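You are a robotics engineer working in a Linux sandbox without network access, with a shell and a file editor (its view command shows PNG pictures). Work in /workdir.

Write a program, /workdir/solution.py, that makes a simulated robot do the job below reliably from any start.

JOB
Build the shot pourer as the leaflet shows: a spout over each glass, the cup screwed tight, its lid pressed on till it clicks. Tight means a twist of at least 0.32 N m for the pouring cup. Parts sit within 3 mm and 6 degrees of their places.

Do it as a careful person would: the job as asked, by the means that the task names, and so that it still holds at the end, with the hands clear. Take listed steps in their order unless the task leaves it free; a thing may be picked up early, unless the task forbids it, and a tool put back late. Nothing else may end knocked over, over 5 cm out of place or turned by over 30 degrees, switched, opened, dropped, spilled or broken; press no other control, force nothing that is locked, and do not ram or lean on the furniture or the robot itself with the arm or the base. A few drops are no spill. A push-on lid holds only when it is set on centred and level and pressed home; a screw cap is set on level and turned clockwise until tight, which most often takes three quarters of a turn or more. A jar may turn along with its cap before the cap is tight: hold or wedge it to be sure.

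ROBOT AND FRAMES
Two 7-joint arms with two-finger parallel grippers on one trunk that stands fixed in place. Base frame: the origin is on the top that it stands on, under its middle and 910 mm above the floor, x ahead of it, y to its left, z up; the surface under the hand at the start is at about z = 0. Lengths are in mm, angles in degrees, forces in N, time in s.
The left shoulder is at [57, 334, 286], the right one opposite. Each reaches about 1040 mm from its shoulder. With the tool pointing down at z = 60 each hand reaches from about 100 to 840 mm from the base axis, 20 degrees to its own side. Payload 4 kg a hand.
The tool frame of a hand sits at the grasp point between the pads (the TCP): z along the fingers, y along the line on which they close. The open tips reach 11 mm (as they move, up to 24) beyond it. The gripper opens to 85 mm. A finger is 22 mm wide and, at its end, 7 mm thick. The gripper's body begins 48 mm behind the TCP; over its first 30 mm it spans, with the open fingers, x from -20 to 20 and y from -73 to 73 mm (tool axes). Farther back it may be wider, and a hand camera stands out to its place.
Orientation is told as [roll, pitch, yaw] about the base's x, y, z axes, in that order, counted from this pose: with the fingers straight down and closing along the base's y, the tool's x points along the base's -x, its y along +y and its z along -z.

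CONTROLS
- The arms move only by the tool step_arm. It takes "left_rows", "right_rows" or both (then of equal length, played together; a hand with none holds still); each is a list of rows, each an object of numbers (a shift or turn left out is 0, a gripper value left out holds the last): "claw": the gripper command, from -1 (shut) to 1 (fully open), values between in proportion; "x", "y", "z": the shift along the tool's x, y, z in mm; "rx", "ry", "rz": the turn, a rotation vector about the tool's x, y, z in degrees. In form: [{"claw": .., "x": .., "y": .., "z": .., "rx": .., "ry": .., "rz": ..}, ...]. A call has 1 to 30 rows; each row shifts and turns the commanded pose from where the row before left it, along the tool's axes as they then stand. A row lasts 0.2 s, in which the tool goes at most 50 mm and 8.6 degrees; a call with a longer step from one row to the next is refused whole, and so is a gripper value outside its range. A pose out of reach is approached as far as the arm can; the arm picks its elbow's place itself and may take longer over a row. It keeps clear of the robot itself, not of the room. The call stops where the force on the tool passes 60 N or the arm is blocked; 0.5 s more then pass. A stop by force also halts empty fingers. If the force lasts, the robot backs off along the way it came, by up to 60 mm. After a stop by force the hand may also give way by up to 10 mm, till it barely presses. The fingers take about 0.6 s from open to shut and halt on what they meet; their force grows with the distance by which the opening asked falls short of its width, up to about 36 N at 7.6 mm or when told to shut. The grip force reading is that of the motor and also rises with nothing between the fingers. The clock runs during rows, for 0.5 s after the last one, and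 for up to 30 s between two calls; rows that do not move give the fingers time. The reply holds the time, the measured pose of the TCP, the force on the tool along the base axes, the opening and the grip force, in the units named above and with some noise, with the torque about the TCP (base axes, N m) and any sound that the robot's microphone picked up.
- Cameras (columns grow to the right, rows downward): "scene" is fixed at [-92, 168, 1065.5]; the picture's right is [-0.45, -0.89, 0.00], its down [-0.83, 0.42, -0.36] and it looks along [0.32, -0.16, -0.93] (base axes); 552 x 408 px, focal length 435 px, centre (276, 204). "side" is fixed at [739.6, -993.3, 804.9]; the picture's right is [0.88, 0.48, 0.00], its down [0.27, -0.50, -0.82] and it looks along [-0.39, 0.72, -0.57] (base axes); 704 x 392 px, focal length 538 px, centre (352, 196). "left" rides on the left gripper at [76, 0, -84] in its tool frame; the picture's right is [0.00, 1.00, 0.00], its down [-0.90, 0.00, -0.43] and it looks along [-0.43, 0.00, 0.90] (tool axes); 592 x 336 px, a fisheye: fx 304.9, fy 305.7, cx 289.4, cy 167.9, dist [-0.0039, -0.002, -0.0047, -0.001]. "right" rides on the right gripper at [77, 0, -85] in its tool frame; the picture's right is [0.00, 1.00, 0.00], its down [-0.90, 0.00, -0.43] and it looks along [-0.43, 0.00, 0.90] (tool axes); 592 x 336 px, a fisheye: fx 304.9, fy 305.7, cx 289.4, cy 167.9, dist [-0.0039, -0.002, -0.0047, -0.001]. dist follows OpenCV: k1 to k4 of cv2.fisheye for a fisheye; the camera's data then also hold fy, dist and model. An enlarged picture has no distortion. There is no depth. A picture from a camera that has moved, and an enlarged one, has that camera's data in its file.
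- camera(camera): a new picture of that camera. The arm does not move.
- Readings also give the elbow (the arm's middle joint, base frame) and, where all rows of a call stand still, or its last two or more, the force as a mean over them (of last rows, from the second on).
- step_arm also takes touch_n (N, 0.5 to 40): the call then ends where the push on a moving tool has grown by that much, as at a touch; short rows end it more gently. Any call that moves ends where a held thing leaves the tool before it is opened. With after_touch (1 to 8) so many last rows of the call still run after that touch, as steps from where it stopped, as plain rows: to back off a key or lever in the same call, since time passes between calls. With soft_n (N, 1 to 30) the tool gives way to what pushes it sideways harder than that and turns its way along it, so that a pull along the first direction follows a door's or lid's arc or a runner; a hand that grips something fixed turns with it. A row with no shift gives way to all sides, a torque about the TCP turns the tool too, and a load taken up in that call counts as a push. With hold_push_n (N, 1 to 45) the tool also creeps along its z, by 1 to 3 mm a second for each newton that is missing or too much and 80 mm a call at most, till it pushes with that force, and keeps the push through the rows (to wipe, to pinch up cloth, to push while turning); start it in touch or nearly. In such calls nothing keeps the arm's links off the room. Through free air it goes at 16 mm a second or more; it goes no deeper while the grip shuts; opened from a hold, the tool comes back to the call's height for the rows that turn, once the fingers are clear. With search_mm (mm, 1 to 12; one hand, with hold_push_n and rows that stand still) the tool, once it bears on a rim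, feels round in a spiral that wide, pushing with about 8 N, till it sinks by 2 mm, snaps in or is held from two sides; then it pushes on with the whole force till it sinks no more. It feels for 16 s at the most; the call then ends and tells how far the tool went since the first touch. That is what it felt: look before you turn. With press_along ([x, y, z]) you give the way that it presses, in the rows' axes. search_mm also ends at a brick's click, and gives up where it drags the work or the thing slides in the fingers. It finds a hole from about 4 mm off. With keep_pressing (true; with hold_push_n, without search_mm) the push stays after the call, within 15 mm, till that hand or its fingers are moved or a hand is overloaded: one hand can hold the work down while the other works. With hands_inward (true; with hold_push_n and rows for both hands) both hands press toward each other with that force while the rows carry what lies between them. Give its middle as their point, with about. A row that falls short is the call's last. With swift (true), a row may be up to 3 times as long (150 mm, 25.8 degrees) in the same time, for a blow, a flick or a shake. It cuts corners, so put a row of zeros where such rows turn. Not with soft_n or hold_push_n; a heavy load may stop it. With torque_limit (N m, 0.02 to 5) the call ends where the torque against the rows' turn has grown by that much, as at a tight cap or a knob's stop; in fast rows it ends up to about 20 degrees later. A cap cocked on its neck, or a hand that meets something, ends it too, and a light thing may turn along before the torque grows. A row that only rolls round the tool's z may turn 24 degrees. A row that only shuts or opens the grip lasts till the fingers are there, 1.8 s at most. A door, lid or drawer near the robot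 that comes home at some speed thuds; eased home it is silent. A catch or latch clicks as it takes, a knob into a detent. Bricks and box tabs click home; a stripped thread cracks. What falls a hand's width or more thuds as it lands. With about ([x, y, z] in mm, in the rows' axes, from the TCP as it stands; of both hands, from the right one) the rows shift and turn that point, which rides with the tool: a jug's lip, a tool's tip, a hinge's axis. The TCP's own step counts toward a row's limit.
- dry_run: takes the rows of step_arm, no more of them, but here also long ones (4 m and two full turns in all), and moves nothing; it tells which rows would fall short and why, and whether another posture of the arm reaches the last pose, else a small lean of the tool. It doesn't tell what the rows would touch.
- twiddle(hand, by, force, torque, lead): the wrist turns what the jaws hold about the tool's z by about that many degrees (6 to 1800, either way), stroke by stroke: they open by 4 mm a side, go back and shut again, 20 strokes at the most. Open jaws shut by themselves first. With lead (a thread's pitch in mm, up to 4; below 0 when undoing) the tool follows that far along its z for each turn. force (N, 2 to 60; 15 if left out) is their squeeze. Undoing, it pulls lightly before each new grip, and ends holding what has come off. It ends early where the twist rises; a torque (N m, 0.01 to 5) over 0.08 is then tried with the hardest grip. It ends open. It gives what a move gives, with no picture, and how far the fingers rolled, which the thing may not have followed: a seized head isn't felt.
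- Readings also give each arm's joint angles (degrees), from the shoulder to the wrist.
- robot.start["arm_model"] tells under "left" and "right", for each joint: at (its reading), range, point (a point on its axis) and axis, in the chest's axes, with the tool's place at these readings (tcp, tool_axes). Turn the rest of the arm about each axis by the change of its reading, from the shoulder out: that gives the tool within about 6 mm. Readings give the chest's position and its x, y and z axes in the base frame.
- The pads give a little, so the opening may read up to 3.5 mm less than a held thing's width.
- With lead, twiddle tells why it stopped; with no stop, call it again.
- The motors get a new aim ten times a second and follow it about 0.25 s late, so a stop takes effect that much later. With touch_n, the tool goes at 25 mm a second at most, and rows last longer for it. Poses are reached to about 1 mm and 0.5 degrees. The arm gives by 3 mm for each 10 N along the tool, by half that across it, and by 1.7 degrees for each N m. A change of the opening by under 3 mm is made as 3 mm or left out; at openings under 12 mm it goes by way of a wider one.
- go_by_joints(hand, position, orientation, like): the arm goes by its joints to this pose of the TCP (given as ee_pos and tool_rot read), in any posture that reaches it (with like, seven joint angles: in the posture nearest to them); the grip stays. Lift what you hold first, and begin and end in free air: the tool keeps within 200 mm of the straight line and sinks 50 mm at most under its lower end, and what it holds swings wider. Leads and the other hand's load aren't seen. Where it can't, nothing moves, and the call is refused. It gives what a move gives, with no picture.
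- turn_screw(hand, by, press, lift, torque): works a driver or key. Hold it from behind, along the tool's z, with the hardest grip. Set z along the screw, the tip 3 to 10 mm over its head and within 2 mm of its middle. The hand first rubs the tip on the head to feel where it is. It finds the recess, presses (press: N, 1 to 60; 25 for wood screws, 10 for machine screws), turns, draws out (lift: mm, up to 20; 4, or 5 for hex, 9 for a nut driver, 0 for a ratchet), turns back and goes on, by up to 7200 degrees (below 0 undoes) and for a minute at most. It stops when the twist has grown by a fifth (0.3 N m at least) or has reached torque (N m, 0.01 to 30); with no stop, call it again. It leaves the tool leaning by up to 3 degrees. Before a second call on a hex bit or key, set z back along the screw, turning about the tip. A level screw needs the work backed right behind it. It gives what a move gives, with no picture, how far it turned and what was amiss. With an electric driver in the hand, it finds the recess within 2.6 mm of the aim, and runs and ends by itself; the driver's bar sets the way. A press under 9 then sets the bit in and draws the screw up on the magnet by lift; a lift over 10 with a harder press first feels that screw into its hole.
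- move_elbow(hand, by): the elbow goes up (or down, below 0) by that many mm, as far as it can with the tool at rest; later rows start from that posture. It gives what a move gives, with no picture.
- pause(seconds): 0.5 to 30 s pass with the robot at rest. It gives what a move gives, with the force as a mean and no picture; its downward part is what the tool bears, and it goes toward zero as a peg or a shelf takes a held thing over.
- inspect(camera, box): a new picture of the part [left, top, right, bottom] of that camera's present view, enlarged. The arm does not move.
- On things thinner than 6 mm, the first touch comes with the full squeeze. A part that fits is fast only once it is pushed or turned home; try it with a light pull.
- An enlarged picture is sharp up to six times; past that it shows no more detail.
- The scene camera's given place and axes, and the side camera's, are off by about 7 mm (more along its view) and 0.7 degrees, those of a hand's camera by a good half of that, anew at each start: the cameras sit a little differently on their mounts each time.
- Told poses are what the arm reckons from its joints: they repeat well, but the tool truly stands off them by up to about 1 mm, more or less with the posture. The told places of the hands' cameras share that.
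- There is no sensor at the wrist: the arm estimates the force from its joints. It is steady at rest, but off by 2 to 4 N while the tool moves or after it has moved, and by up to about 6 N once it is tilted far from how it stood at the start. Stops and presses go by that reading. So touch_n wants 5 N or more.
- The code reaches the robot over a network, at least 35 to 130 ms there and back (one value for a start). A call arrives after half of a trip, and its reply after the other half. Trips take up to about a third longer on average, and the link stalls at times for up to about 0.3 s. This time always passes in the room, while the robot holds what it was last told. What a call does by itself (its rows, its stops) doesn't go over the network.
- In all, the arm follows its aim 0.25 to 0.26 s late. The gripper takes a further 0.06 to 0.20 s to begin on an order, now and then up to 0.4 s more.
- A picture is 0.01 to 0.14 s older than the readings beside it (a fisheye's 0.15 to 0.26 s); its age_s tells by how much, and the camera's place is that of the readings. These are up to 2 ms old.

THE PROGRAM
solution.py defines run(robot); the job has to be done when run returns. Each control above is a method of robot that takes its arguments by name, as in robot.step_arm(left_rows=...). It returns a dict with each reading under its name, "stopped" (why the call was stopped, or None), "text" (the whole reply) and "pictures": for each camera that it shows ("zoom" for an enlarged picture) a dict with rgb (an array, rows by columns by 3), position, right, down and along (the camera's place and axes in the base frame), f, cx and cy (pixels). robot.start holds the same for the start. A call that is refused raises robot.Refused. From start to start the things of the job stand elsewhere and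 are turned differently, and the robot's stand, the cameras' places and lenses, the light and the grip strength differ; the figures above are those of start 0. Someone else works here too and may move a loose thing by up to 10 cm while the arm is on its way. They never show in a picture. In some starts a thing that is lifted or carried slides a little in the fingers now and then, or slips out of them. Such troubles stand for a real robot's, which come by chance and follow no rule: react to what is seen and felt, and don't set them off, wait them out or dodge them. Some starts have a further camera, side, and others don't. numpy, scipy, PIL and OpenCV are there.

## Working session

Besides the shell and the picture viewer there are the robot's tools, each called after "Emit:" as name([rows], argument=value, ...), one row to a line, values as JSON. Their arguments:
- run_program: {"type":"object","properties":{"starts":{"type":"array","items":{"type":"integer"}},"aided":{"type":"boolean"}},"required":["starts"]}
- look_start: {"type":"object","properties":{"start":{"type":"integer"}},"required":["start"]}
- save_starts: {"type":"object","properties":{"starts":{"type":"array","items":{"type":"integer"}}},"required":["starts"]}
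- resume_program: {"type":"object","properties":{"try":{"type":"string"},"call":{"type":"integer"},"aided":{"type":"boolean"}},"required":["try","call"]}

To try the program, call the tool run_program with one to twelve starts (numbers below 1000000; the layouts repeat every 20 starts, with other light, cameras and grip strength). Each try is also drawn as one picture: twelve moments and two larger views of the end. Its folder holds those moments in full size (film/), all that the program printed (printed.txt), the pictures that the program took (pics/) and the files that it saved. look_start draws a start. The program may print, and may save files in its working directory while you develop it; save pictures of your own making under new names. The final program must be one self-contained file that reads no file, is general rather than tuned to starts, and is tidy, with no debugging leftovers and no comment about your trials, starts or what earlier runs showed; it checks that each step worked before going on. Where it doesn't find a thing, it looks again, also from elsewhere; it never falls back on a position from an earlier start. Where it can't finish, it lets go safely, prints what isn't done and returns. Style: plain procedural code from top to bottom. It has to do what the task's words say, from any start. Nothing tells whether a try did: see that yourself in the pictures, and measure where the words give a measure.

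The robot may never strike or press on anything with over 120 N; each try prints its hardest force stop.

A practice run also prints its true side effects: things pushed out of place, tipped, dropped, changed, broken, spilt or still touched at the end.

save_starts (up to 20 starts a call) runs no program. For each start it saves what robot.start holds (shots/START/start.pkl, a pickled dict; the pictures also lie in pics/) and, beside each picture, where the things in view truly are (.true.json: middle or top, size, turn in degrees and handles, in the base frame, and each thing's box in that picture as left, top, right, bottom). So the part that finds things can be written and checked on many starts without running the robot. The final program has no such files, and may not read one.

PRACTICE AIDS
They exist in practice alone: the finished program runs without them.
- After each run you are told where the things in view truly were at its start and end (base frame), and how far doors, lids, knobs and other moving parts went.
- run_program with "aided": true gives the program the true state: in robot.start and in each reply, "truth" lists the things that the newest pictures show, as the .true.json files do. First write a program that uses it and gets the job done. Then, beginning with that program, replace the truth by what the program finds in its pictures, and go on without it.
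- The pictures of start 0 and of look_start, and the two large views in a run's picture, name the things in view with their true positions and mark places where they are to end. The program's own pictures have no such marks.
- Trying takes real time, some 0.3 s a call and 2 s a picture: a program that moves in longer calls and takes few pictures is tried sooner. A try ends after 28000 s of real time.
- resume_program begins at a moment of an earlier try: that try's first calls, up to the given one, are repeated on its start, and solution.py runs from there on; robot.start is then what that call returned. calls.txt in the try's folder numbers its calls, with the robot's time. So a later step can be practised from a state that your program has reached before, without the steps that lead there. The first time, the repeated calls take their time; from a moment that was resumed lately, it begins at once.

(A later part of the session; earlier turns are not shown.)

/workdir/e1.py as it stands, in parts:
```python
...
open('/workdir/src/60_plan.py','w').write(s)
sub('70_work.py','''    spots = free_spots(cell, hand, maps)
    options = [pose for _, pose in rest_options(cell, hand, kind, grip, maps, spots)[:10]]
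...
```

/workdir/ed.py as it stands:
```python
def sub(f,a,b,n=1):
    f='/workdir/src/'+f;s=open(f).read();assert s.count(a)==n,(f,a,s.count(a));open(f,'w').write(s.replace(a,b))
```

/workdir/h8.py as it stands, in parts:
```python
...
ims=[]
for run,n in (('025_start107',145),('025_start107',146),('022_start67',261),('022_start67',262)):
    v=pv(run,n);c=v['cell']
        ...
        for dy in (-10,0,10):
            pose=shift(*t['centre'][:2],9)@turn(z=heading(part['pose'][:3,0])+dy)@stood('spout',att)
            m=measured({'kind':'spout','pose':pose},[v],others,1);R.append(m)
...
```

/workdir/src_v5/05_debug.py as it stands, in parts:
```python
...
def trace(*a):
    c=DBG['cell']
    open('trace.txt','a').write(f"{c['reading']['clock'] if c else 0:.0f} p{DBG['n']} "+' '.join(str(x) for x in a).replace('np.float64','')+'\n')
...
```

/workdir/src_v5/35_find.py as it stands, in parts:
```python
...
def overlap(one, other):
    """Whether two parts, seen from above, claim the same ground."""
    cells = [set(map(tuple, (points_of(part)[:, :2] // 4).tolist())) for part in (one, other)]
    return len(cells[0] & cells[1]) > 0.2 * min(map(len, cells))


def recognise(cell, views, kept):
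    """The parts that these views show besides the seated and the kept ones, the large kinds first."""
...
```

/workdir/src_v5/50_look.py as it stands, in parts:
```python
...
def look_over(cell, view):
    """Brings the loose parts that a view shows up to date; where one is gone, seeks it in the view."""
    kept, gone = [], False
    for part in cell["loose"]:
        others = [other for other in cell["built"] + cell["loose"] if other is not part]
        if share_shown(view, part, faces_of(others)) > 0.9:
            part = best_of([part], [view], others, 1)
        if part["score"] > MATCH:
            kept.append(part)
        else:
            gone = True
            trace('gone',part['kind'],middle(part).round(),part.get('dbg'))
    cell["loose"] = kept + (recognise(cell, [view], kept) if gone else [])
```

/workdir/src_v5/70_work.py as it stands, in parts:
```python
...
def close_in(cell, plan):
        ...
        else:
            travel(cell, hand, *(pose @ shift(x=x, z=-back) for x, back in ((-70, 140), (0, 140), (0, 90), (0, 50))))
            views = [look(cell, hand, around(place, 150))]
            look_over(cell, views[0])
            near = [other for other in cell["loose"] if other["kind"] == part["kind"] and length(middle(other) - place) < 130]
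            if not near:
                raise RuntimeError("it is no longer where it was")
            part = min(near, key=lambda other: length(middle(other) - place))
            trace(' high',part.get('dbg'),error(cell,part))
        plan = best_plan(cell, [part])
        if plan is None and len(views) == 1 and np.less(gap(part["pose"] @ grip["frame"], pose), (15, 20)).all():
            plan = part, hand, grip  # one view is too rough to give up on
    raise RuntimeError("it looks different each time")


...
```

View /workdir/v/a.png

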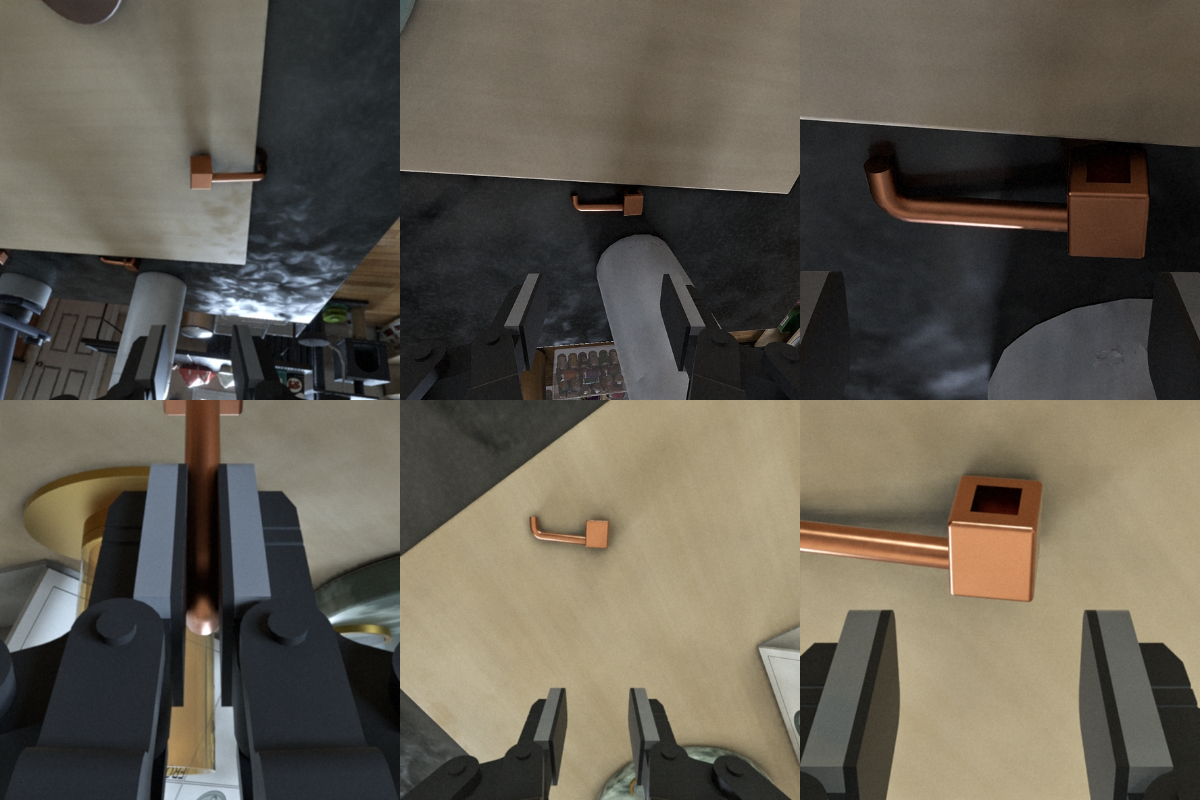

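```bash
cd /workdir && sed -i "s/,('022_start67',262))/,('025_start114',135))/; s/pose=shift(\*t\['centre'\]\[:2\],9)/pose=shift(*t['centre'][:2],float(floor_at(c,np.array(t['centre']))))/" h8.py && python h8.py; sed -n '/p144 /,/p150 /p' runs/025_start107/trace.txt | cut -c1-220
```

```text
025_start107 145 [145.0, -281.0, 7.0] None 90 [ 147.44 -279.69   14.47] 11.267334158856112 98.48859602628886
   0.6 (np.float64(0.45), 0.81) [ 1.5 -0.   2. ] 0 [-0.  0.  1.] -1.2
   0.59 (np.float64(0.43), 0.81) [2.3 0.5 3.2] 0 [-0. -0.  1.] -0.0
   0.56 (0.39, 0.83) [ 2.4 -0.3  2.9] 90 [-0.13 -0.99 -0.01] 0.3
   0.42 (0.26, 0.72) [ 3.5 -1.   0.9] 89 [-0.2  -0.98  0.01] -3.9
   0.41 (np.float64(0.24), 0.71) [5.5 0.9 2.9] 0 [-0. -0.  1.] -0.2
   0.39 (0.28, 0.58) [-0.7 -1.1  3.4] 89 [-0.09  1.    0.01] 0.9
025_start107 146 [145.0, -281.0, 7.0] None 90 [ 146.53 -281.11   10.19] 1.63782182658682e-05 94.45941277345031
   0.75 (0.67, 0.89) [ 2.1 -0.4  3.7] 88 [-0.16 -0.99  0.02] 0.7
   0.73 (0.65, 0.86) [ 1.3 -0.2  2.2] 90 [-0.08 -1.   -0.01] -0.2
   0.66 (np.float64(0.52), 0.85) [3.8 0.4 2.7] 4 [-0.07 -0.03  1.  ] 0.5
   0.62 (np.float64(0.49), 0.8) [1.2 0.  1.6] 0 [ 0. -0.  1.] -1.6
   0.62 (0.49, 0.84) [ 0.5 -0.7  0.1] 91 [ 0.06 -1.   -0.03] -2.0
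   0.59 (np.float64(0.45), 0.79) [2.  0.3 2.3] 0 [-0. -0.  1.] -0.8
022_start67 261 [145.0, -281.0, 7.0] None 90 [ 147.73 -279.43   10.55] 1.0697753125226707e-05 96.85900908681562
   0.63 (np.float64(0.45), 0.88) [1.2 0.7 2.2] 0 [-0.  0.  1.] -1.4
   0.63 (np.float64(0.45), 0.87) [2.1 0.9 3.6] 0 [-0. -0.  1.] 0.0
   0.61 (0.44, 0.9) [1.8 0.4 3.3] 90 [-0.12 -0.99 -0.  ] 0.3
   0.54 (0.36, 0.85) [ 1.9 -0.1  1.8] 89 [-0.18 -0.98  0.01] -2.3
   0.52 (0.43, 0.66) [-2.   0.2  3.4] 89 [-0.03  1.    0.01] 0.8
   0.48 (0.37, 0.66) [-2.2 -1.5  4.4] 88 [-0.15  0.99  0.02] 1.1
025_start114 135 [412.0, 311.0, 16.0] None 90 [420.5  280.34  15.07] 11.363985287773668 -122.44866340632596
   0.1 (np.float64(0.12), 0.09) [-2.7 -0.3  3.3] 0 [-0.  0.  1.] 0.3
   0.06 (0.03, 0.13) [ 0.1 -0.1 25.8] 89 [ 1.   -0.02  0.  ] -0.0
   0.06 (0.03, 0.14) [ 0.1 -0.1 25.8] 89 [ 1.   -0.01  0.  ] -0.0
   0.04 (np.float64(0.1), 0.02) [1.5 2.2 3.3] 0 [-0.  0.  1.] 0.2
   0.04 (0.01, 0.13) [-0.   0.  25.9] 90 [ 1.  0. -0.] -0.0
   0.03 (np.float64(0.07), 0.02) [1.8 1.2 3.1] 0 [-0. -0.  1.] 0.1
780 p144  SEATED spout 0.8 [ 0.2 -0.2  0.2] e[-1.7  0.3 -1. ] t0/1
780 p144 plan spout left 466 aside [ 147. -275.   27.] lean 15 w 66
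789 p144   elbow right [24.6, -1.8, 51.8, 90.4, 1.5, 90.5, 117.1] [56.0, -341.1, 707.0]
789 p144   blocked left [ 101. -253.  175.]
796 p145  high (0.44, 0.81) e[-0.4  0.4  1.7] t0/90
796 p145 plan spout left 414 aside [ 148. -280.   23.] lean 14 w 66
800 p146  close (0.62, 0.89) (0.51, 0.89) e[-1.4  0.3 -0.3] t9/90 e[-1.   0.4 -0. ] t9/90
800 p146 plan spout left 587 aside [ 143. -285.   34.] lean 55 w 18
800 p146 dry left [ 134. -245.   62.]  8: joint 6 at its end (1 is at the shoulder); short by 21.0 mm and 0.0 degrees; anoth
800 p146 dry left [ 134. -245.   62.]  8: joint 6 at its end (1 is at the shoulder); short by 9.0 mm and 0.0 degrees; another
800 p146 dry left [ 134. -245.   62.]  8: joint 6 at its end (1 is at the shoulder); short by 36.0 mm and 0.0 degrees
800 p146 dry left [ 131. -233.   71.]  8: joint 6 at its end (1 is at the shoulder); short by 8.0 mm and 0.0 degrees; another posture of the arm reaches the last pose)
800 p146 dry left [ 131. -233.   71.]  12: the arm would meet the other arm; short by 2.0 mm and 3.0 degrees; another posture of the arm reaches the last pose)
800 p146 dry left [ 131. -233.   71.]  8: joint 6 at its end (1 is at the shoulder); short by 20.0 mm and 0.0 degrees; anothe
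800 p146 MISHAP spout the left hand has no way to its work 
823 p150   elbow right [52.2, 7.6, 36.7, 92.2, -14.3, 79.5, 76.3] [102.0, -287.1, 702.1]
```

View /workdir/v/a.png

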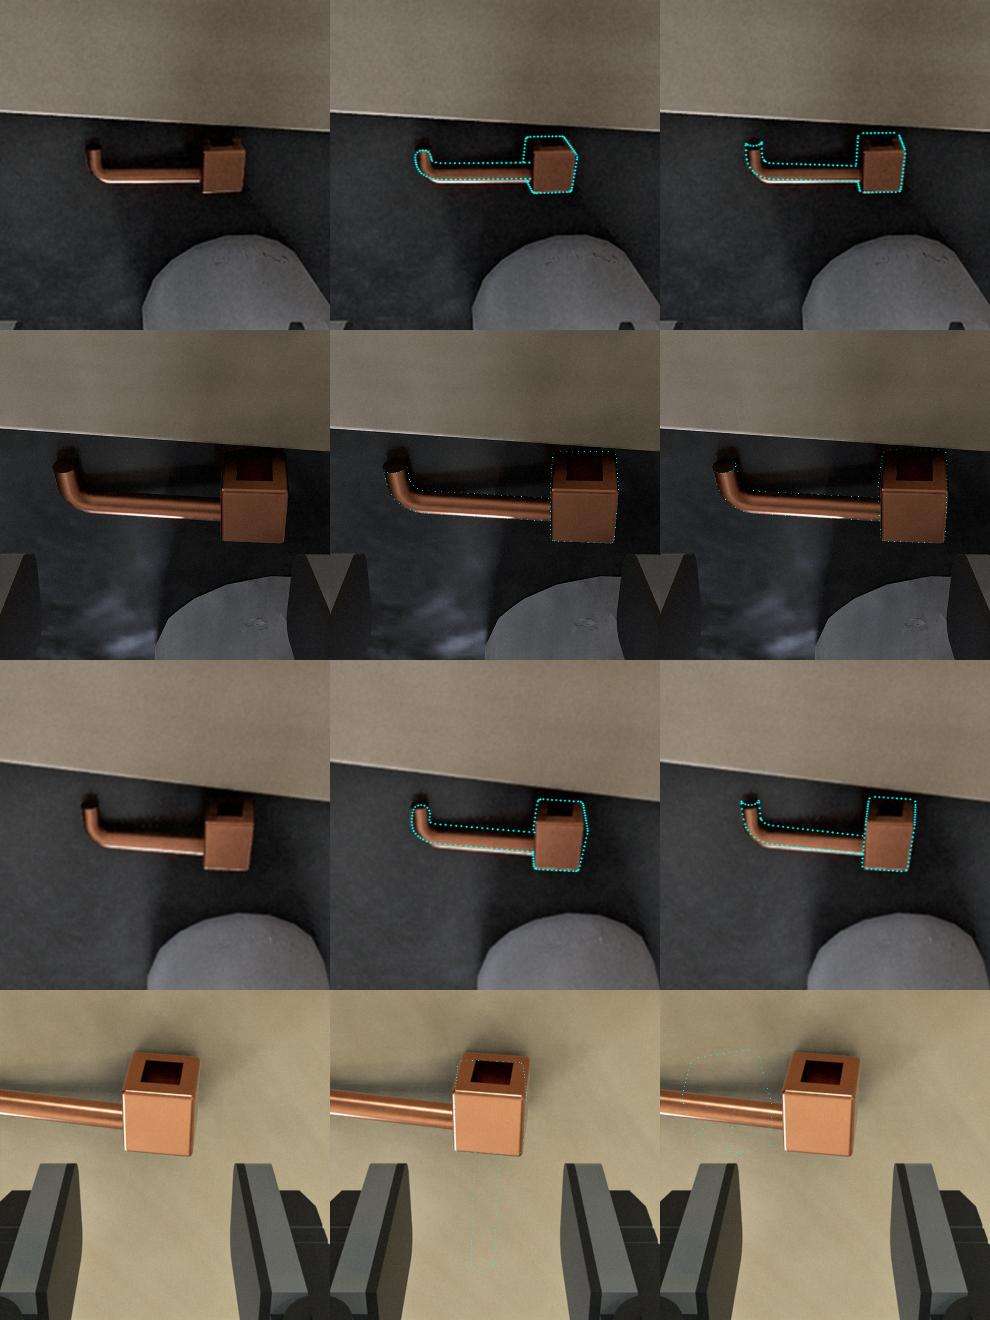

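```bash
cd /workdir && python - <<'E'
from ed import sub
sub('50_look.py','''    cell["loose"] = kept + (recognise(cell, [view], kept) if gone else [])
''','''    cell["loose"] = kept + (recognise(cell, [view], kept) if gone else [])


def reconsider(cell, part, view):
    """Seeks a loose part afresh in a view, and takes what is found in its place if that fits clearly better."""
    for rival in recognise(cell, [view], [other for other in cell["loose"] if other is not part]):
        if rival["kind"] == part["kind"] and rival["score"] > part["score"] + 0.05 and overlap(rival, part):
            trace(' reconsidered',round(part['score'],2),round(rival['score'],2))
            part.update(rival)
''')
sub('70_work.py','''            trace(' high',part''','''            if part["kind"] == "spout" and part["score"] < 0.72:
                reconsider(cell, part, views[0])
            trace(' high',part''')
E
cat src/40_motion.py; sh build.sh
```

```text
# ---------------------------------------------------------------- moving the arms

DOWN = np.diag([-1.0, 1.0, -1.0, 1.0])
SIDE = {"left": 1, "right": -1}
UPPER_ARM, FOREARM, WRIST = 421.0, 314.0, 310.0
PARKED = [-27, 0, 0, 90, 0, 90, 105]
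CLUTTER_HEIGHT, RACK_HEIGHT, CRUISING_HEIGHT = 250, 600, 60


def note(cell, reply):
    if "clock" in reply:
        cell["reading"] = reply
        cell["heard"] += str(reply.get("heard", ""))
        if reply.get("heard"):trace('HEARD',reply["heard"])
    return reply


def tool(cell, hand):
    """The measured pose of a hand."""
    reading = cell["reading"]
    pose = shift(*reading[hand + "_ee_pos"])
    pose[:3, :3] = Rotation.from_euler("xyz", reading[hand + "_tool_rot"], degrees=True).as_matrix()
    return pose @ DOWN


def hand_at(point, yaw, pitch=0.0):
    return shift(*point) @ turn(z=yaw) @ turn(y=pitch) @ DOWN


def raised(pose, by):
    return shift(z=by) @ pose


def at_height(pose, height):
    return raised(pose, height - pose[2, 3])


def arm_terms(cell, hand, pose):
    """A pose as the arm sees it: the wrist's radius and bearing, the height, the tool's tilt and its roll."""
    upright = pose @ DOWN
    axis = np.cross((0, 0, 1), upright[:3, 2])
    tilt = unit(axis) * lean(upright)
    wrist = carry(pose, (0, 0, -WRIST)) - cell["shoulder"][hand]
    roll = heading((turn(*-tilt) @ upright)[:3, 0]) - heading(wrist)
    return np.array([length(wrist[:2]), heading(wrist), pose[2, 3], *tilt[:2], (SIDE[hand] * roll + 15) % 360 - 15])


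def arc(cell, hand, start, goal):
    """Poses from start to goal, round the shoulder and never through the end of the wrist's travel."""
    first, last = arm_terms(cell, hand, start), arm_terms(cell, hand, goal)
    if gap(start, cell["aim"][hand])[1] < 1:
        rolled = 165 - cell["reading"][hand + "_joint angles"][6]
        first[5] = rolled + wrap(first[5] - rolled)
    if abs(wrap(last[5] - first[5])) < 12:
        last[5] = first[5] + wrap(last[5] - first[5])
    for count in range(1, 200):
        poses = []
        for radius, bearing, height, tilt_x, tilt_y, roll in np.linspace(first, last, count + 1):
            pose = turn(tilt_x, tilt_y) @ turn(z=bearing + SIDE[hand] * roll) @ DOWN
            wrist = cell["shoulder"][hand] + carry(turn(z=bearing), (radius, 0, 0))
            poses.append(shift(*(wrist + WRIST * pose[:3, 2])[:2], height) @ pose)
        if all(np.less(gap(one, other), (45, 8.4)).all() for one, other in zip(poses, poses[1:])):
            return poses[1:]


def line(start, goal, step=40.0):
    """Poses along the straight line from start to goal."""
    millimetres, degrees = gap(start, goal)
    count = int(max(millimetres / step, degrees / 8)) + 1
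    way, spin = goal[:3, 3] - start[:3, 3], turn_of(inverse(start) @ goal)
    return [shift(*way * k / count) @ start @ turn(*spin * k / count) for k in range(1, count + 1)]


def rows_for(start, poses):
    rows = []
    for one, other in zip([start] + poses, poses):
        step = inverse(one) @ other
        rows.append(dict(zip(("x", "y", "z", "rx", "ry", "rz"), map(float, [*step[:3, 3], *turn_of(step)]))))
    return rows


def follow(cell, hand, poses, rest=0, **options):
    """Moves a hand through these poses and stands still for some rows; tells whether it got to the last pose."""
    rows = rows_for(cell["aim"][hand], poses + poses[-1:] * rest)
    for first in range(0, len(rows), 30):
        reply = note(cell, cell["robot"].step_arm(**{hand + "_rows": rows[first:first + 30]}, **options))
        if reply["stopped"]:
            break
    reached = tool(cell, hand)
    arrived = not reply["stopped"] and np.less(gap(reached, poses[-1]), (5, 2.5)).all()
    lag = inverse(poses[-1]) @ reached
    cell["aim"][hand] = poses[-1] @ nudge(0.5 * np.r_[lag[:3, 3], turn_of(lag)]) if arrived else reached
    return arrived


def set_fingers(cell, hand, opening):
    """Opens or shuts the fingers; gives the opening that they come to."""
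    rows = [{"claw": float(np.clip(opening / 42.5 - 1, -1, 1))}]
    return note(cell, cell["robot"].step_arm(**{hand + "_rows": rows}))[hand + "_opening"]


def in_reach(cell, hand, poses):
    """Whether the arm can go through these poses from where it is."""
    picked = [poses[k] for k in np.unique(np.linspace(0, len(poses) - 1, 30).round().astype(int))]
    try:
        reply = cell["robot"].dry_run(**{hand + "_rows": rows_for(cell["aim"][hand], picked)})
    except cell["robot"].Refused:
        return False
    trace('dry',hand,poses[-1][:3,3].round(),reply["text"][:200].split("(row")[-1]) if "fall short" in reply["text"] else 0
    return "fall short" not in reply["text"]


def stretch(cell, hand, pose):
    """How far the elbow or the wrist is past its easy range at a pose, in units that reach 1 near its end."""
    wrist = carry(pose, (0, 0, -WRIST)) - cell["shoulder"][hand]
    span = length(wrist)
    spread = (UPPER_ARM ** 2 + span ** 2 - FOREARM ** 2) / (2 * UPPER_ARM * span)
    slope = np.arcsin(wrist[2] / span) + np.arccos(min(spread, 1))
    elbow = UPPER_ARM * np.r_[np.cos(slope) * unit(wrist[:2]), np.sin(slope)]
    bend = np.degrees(np.arccos(unit(wrist - elbow) @ pose[:3, 2] * 0.999))
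    return max(0, (300 - span) / 45, (span - 640) / 75, (190 - length(wrist[:2])) / 30, (bend - 90) / 15)


def strain(cell, hand, pose):
    """How awkward a pose is for an arm; endless where it can't take it."""
    stretched, tilt, roll = stretch(cell, hand, pose), lean(pose @ DOWN), arm_terms(cell, hand, pose)[5]
    if stretched > 1 or tilt > 70 or not 0 < roll < 332:
        return np.inf
    across = max(0, -SIDE[hand] * pose[1, 3])
    return tilt + 2 * max(0, tilt - 50) + 30 * stretched + 0.5 * max(0, 50 - roll, roll - 285) + 0.1 * across


# ---------------------------------------------------------------- keeping clear of things

def cells_of(points):
    return tuple(np.clip(np.round(points[:, :2] / GRID).astype(int) - CORNER, 0, np.subtract(CELLS, 1)).T)


def height_maps(cell, without=None):
    """Over the ground grid: the heights that nothing may go under, and those that it should stay over."""
    things = np.zeros(CELLS, np.float32)
    clouds = [points_of(part) for part in cell["built"] + cell["loose"] if part is not without]
    for points in clouds + [carry(cell["desk"], LEAFLET["skin"][:, :3])]:
        np.maximum.at(things, cells_of(points), points[:, 2])
    things[abs(GROUND[..., 1] - cell["desk"][1, 3]) > BOARD[1] / 2 + 115] = CLUTTER_HEIGHT
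    things[GROUND[..., 1] - cell["desk"][1, 3] > BOARD[1] / 2 + 250] = RACK_HEIGHT
    things[length(GROUND) < 53] = 55
    things[(GROUND[..., 0] < 71) & (abs(GROUND[..., 1]) < 26)] = 95
    things[(GROUND[..., 0] < 20) & (abs(GROUND[..., 1]) < 22)] = 1000
    for shoulder in cell["shoulder"].values():
        things[length(GROUND - shoulder[:2]) < 50] = shoulder[2] + 60
    floor = floor_at(cell, np.dstack([GROUND, np.zeros(CELLS)])).astype(np.float32)
    tight = cv2.dilate(np.maximum(things, floor), np.ones((3, 3))) + 1
    roomy = cv2.dilate(things, cv2.getStructuringElement(cv2.MORPH_ELLIPSE, (13, 13)))
    return tight, np.maximum(tight, (roomy + 15) * (roomy > 0))


def box_points(x, y, z, spacing):
    """Points all over a box with these ranges, and over its mirror image across the tool's x."""
    ranges = [np.linspace(*span, int((span[1] - span[0]) / spacing) + 2) for span in (x, y, z)]
    grid = np.stack(np.meshgrid(*ranges, indexing="ij"), axis=-1)
    shell = np.ones(grid.shape[:3], bool)
    shell[1:-1, 1:-1, 1:-1] = False
    return np.vstack([grid[shell], grid[shell] * (1, -1, 1)])


@functools.lru_cache(None)
def hand_points(*openings):
    """Points all over the gripper, its cameras and the wrist, with the fingers at each of these openings."""
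    wrist = lathe([(46, -330), (46, -78)], 16, spacing=16)["skin"][:, :3]
    boxes = [((-20, 20), (0, 74), (-110, -50), 10), ((45, 102), (0, 22), (-115, -76), 10),
             ((-66, -38), (0, 28), (-125, -83), 10), ((0, 88), (0, 53), (-168, -136), 14)]
    for opening in openings:
        side, end = opening / 2, tip(opening)
        boxes += [((-11, 11), (side + 4, side + 7), (end - 19, end), 4),
                  ((-13, 13), (side + 4, side + 15), (end - 44, end - 19), 5),
                  ((-20, 20), (side, side + 32), (-52, end - 42), 8)]
    return np.vstack([wrist] + [box_points(*box) for box in boxes])


def crowding(maps, pose, points):
    """How near these points of a tool at this pose come to things; endless where they would touch."""
    points = carry(pose, points)
    cells = cells_of(points)
    room = np.min(points[:, 2] - maps[0][cells])
    return np.inf if room < 0 else 15 * max(0, 2.5 - room) + 4 * np.sqrt(np.sum(points[:, 2] < maps[1][cells]))


def routes(cell, hand, goal, maps):
    """Ways to a pose, the best first: straight up, across as low as is safe, and straight down."""
    start, held = cell["aim"][hand], cell["held"]
    points = hand_points(round(cell["reading"][hand + "_opening"]))
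    if held and held["hand"] == hand:
        points = np.vstack([points, points_of(held)[::3]])
    if crowding(maps, goal, points) == np.inf:
        trace('  blocked',hand,goal[:3,3].round())
        return []
    if length((goal - start)[:2, 3]) > 90:
        maps = [np.maximum(heights, CRUISING_HEIGHT) for heights in maps]
    ways = []
    for height in np.arange(min(start[2, 3], goal[2, 3]), 560, 25):
        up, over = (at_height(pose, max(height, pose[2, 3])) for pose in (start, goal))
        across = arc(cell, hand, up, over)
        between = [pose for one, other in zip([up] + across, across) for pose in line(one, other, 12)]
        cost = max(crowding(maps, raised(pose, -12), points) for pose in between)
        if cost < np.inf:
            awkward = max(stretch(cell, hand, pose) for pose in [up] + across)
            ways.append((cost + 0.2 * height + 200 * max(0, awkward - 1), line(start, up) + across + line(over, goal)))
        if cost == 0:
            break
    return [way for _, way in sorted(ways, key=lambda way: way[0])]


def go(cell, hand, way, rest=2, **options):
    """Follows a way to its end. After a push the arm's aim is a little off, which a second move makes good."""
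    arrived = follow(cell, hand, way, rest, **options)
    if not arrived and not cell["reading"]["stopped"] and gap(cell["aim"][hand], way[-1])[0] < 25:
        trace('  again',(cell['aim'][hand]-way[-1])[:3,3].round(1))
        arrived = follow(cell, hand, line(cell["aim"][hand], way[-1], 10), rest, **options)
    if not arrived:
        raise RuntimeError(f"the {hand} hand did not get where it was sent ({cell['reading'].get('stopped')})")


def twisted(cell, hand):
    """How far the upper arm is twisted; the elbow drifts aside as the arm moves, till a joint runs out of travel."""
    return abs(cell["reading"][hand + "_joint angles"][2])


def go_elbow_up(cell, hand, way):
    """Follows a way and keeps the elbow high. With the tool tilted it can swing out fast, so the way is then taken in bits."""
    stride = 5 if max(lean(pose @ DOWN) for pose in way) > 25 else len(way)
    for first in range(0, len(way), stride):
        go(cell, hand, way[first:first + stride], rest=2 * (first + stride >= len(way)))
        trace('  bit',hand,cell["reading"][hand + "_joint angles"],cell["reading"][hand + "_elbow"]) if stride==5 and twisted(cell,hand)>20 else 0
        if twisted(cell, hand) > 35:
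            note(cell, cell["robot"].move_elbow(hand=hand, by=300))
            trace('  elbow',hand,cell["reading"][hand + "_joint angles"],cell["reading"][hand + "_elbow"])


def move_to(cell, hand, *goals):
    """Takes a hand to the first of these poses that it can reach; gives that pose's number."""
    maps = height_maps(cell)
    for number, goal in enumerate(goals):
        for way in routes(cell, hand, goal, maps)[:3] if strain(cell, hand, goal) < np.inf else ():
            if in_reach(cell, hand, way):
                go_elbow_up(cell, hand, way)
                return number
    raise RuntimeError(f"the {hand} hand has no way to its work")


def parking(hand):
    return hand_at((340, SIDE[hand] * 480, 400), SIDE[hand] * 90)


def flipped(cell, hand):
    """Whether the wrist is bent backward; it gets so on passing close to being stretched out."""
    return cell["reading"][hand + "_joint angles"][5] < 0


def posed(cell, hand, angles):
    """The tool's pose at these joint angles."""
    start = cell["robot"].start
    model, pose = start["arm_model"][hand], shift(*start["chest position"])
    for point, axis, at, angle in zip(model["point"], model["axis"], model["at"], angles):
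        pose = pose @ shift(*point) @ turn(*np.multiply(axis, angle - at)) @ inverse(shift(*point))
    end = shift(*model["tcp"])
    end[:3, :3] = np.transpose(model["tool_axes"])
    return pose @ end


def untwist(cell, hand):
    """Takes a raised arm into its parking posture by its joints. A flipped wrist is stretched out on the way."""
    now = cell["reading"][hand + "_joint angles"]
    stretched = [[*now[:5], -25, now[6]], [*PARKED[:5], 25, PARKED[6]]] if flipped(cell, hand) else []
    for angles in stretched + [PARKED]:
        pose = posed(cell, hand, angles) @ DOWN
        position, orientation = pose[:3, 3].tolist(), Rotation.from_matrix(pose[:3, :3]).as_euler("xyz", degrees=True).tolist()
        try:
            note(cell, cell["robot"].go_by_joints(hand=hand, position=position, orientation=orientation, like=angles))
        except cell["robot"].Refused as refusal:
            print(f"The {hand} arm could not be untwisted: {refusal}")
        trace('  untwist',hand,cell["reading"][hand + "_joint angles"])
    cell["aim"][hand] = tool(cell, hand)


def park(cell, hand):
    """Takes a hand up and aside, and untwists its arm there."""
    if gap(cell["aim"][hand], parking(hand))[0] > 70:
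        move_to(cell, hand, parking(hand), shift(50, 0, -40) @ parking(hand), at_height(cell["aim"][hand], 380))
    if gap(cell["aim"][hand], parking(hand))[0] > 70 or twisted(cell, hand) > 60 or flipped(cell, hand):
        untwist(cell, hand)


def travel(cell, hand, *goals):
    """Like move_to, with the other hand sent out of the way first."""
    park(cell, "left" if hand == "right" else "right")
    if twisted(cell, hand) > 70 or flipped(cell, hand) and lean(goals[0] @ DOWN) < 35:
        park(cell, hand)
    return move_to(cell, hand, *goals)
```

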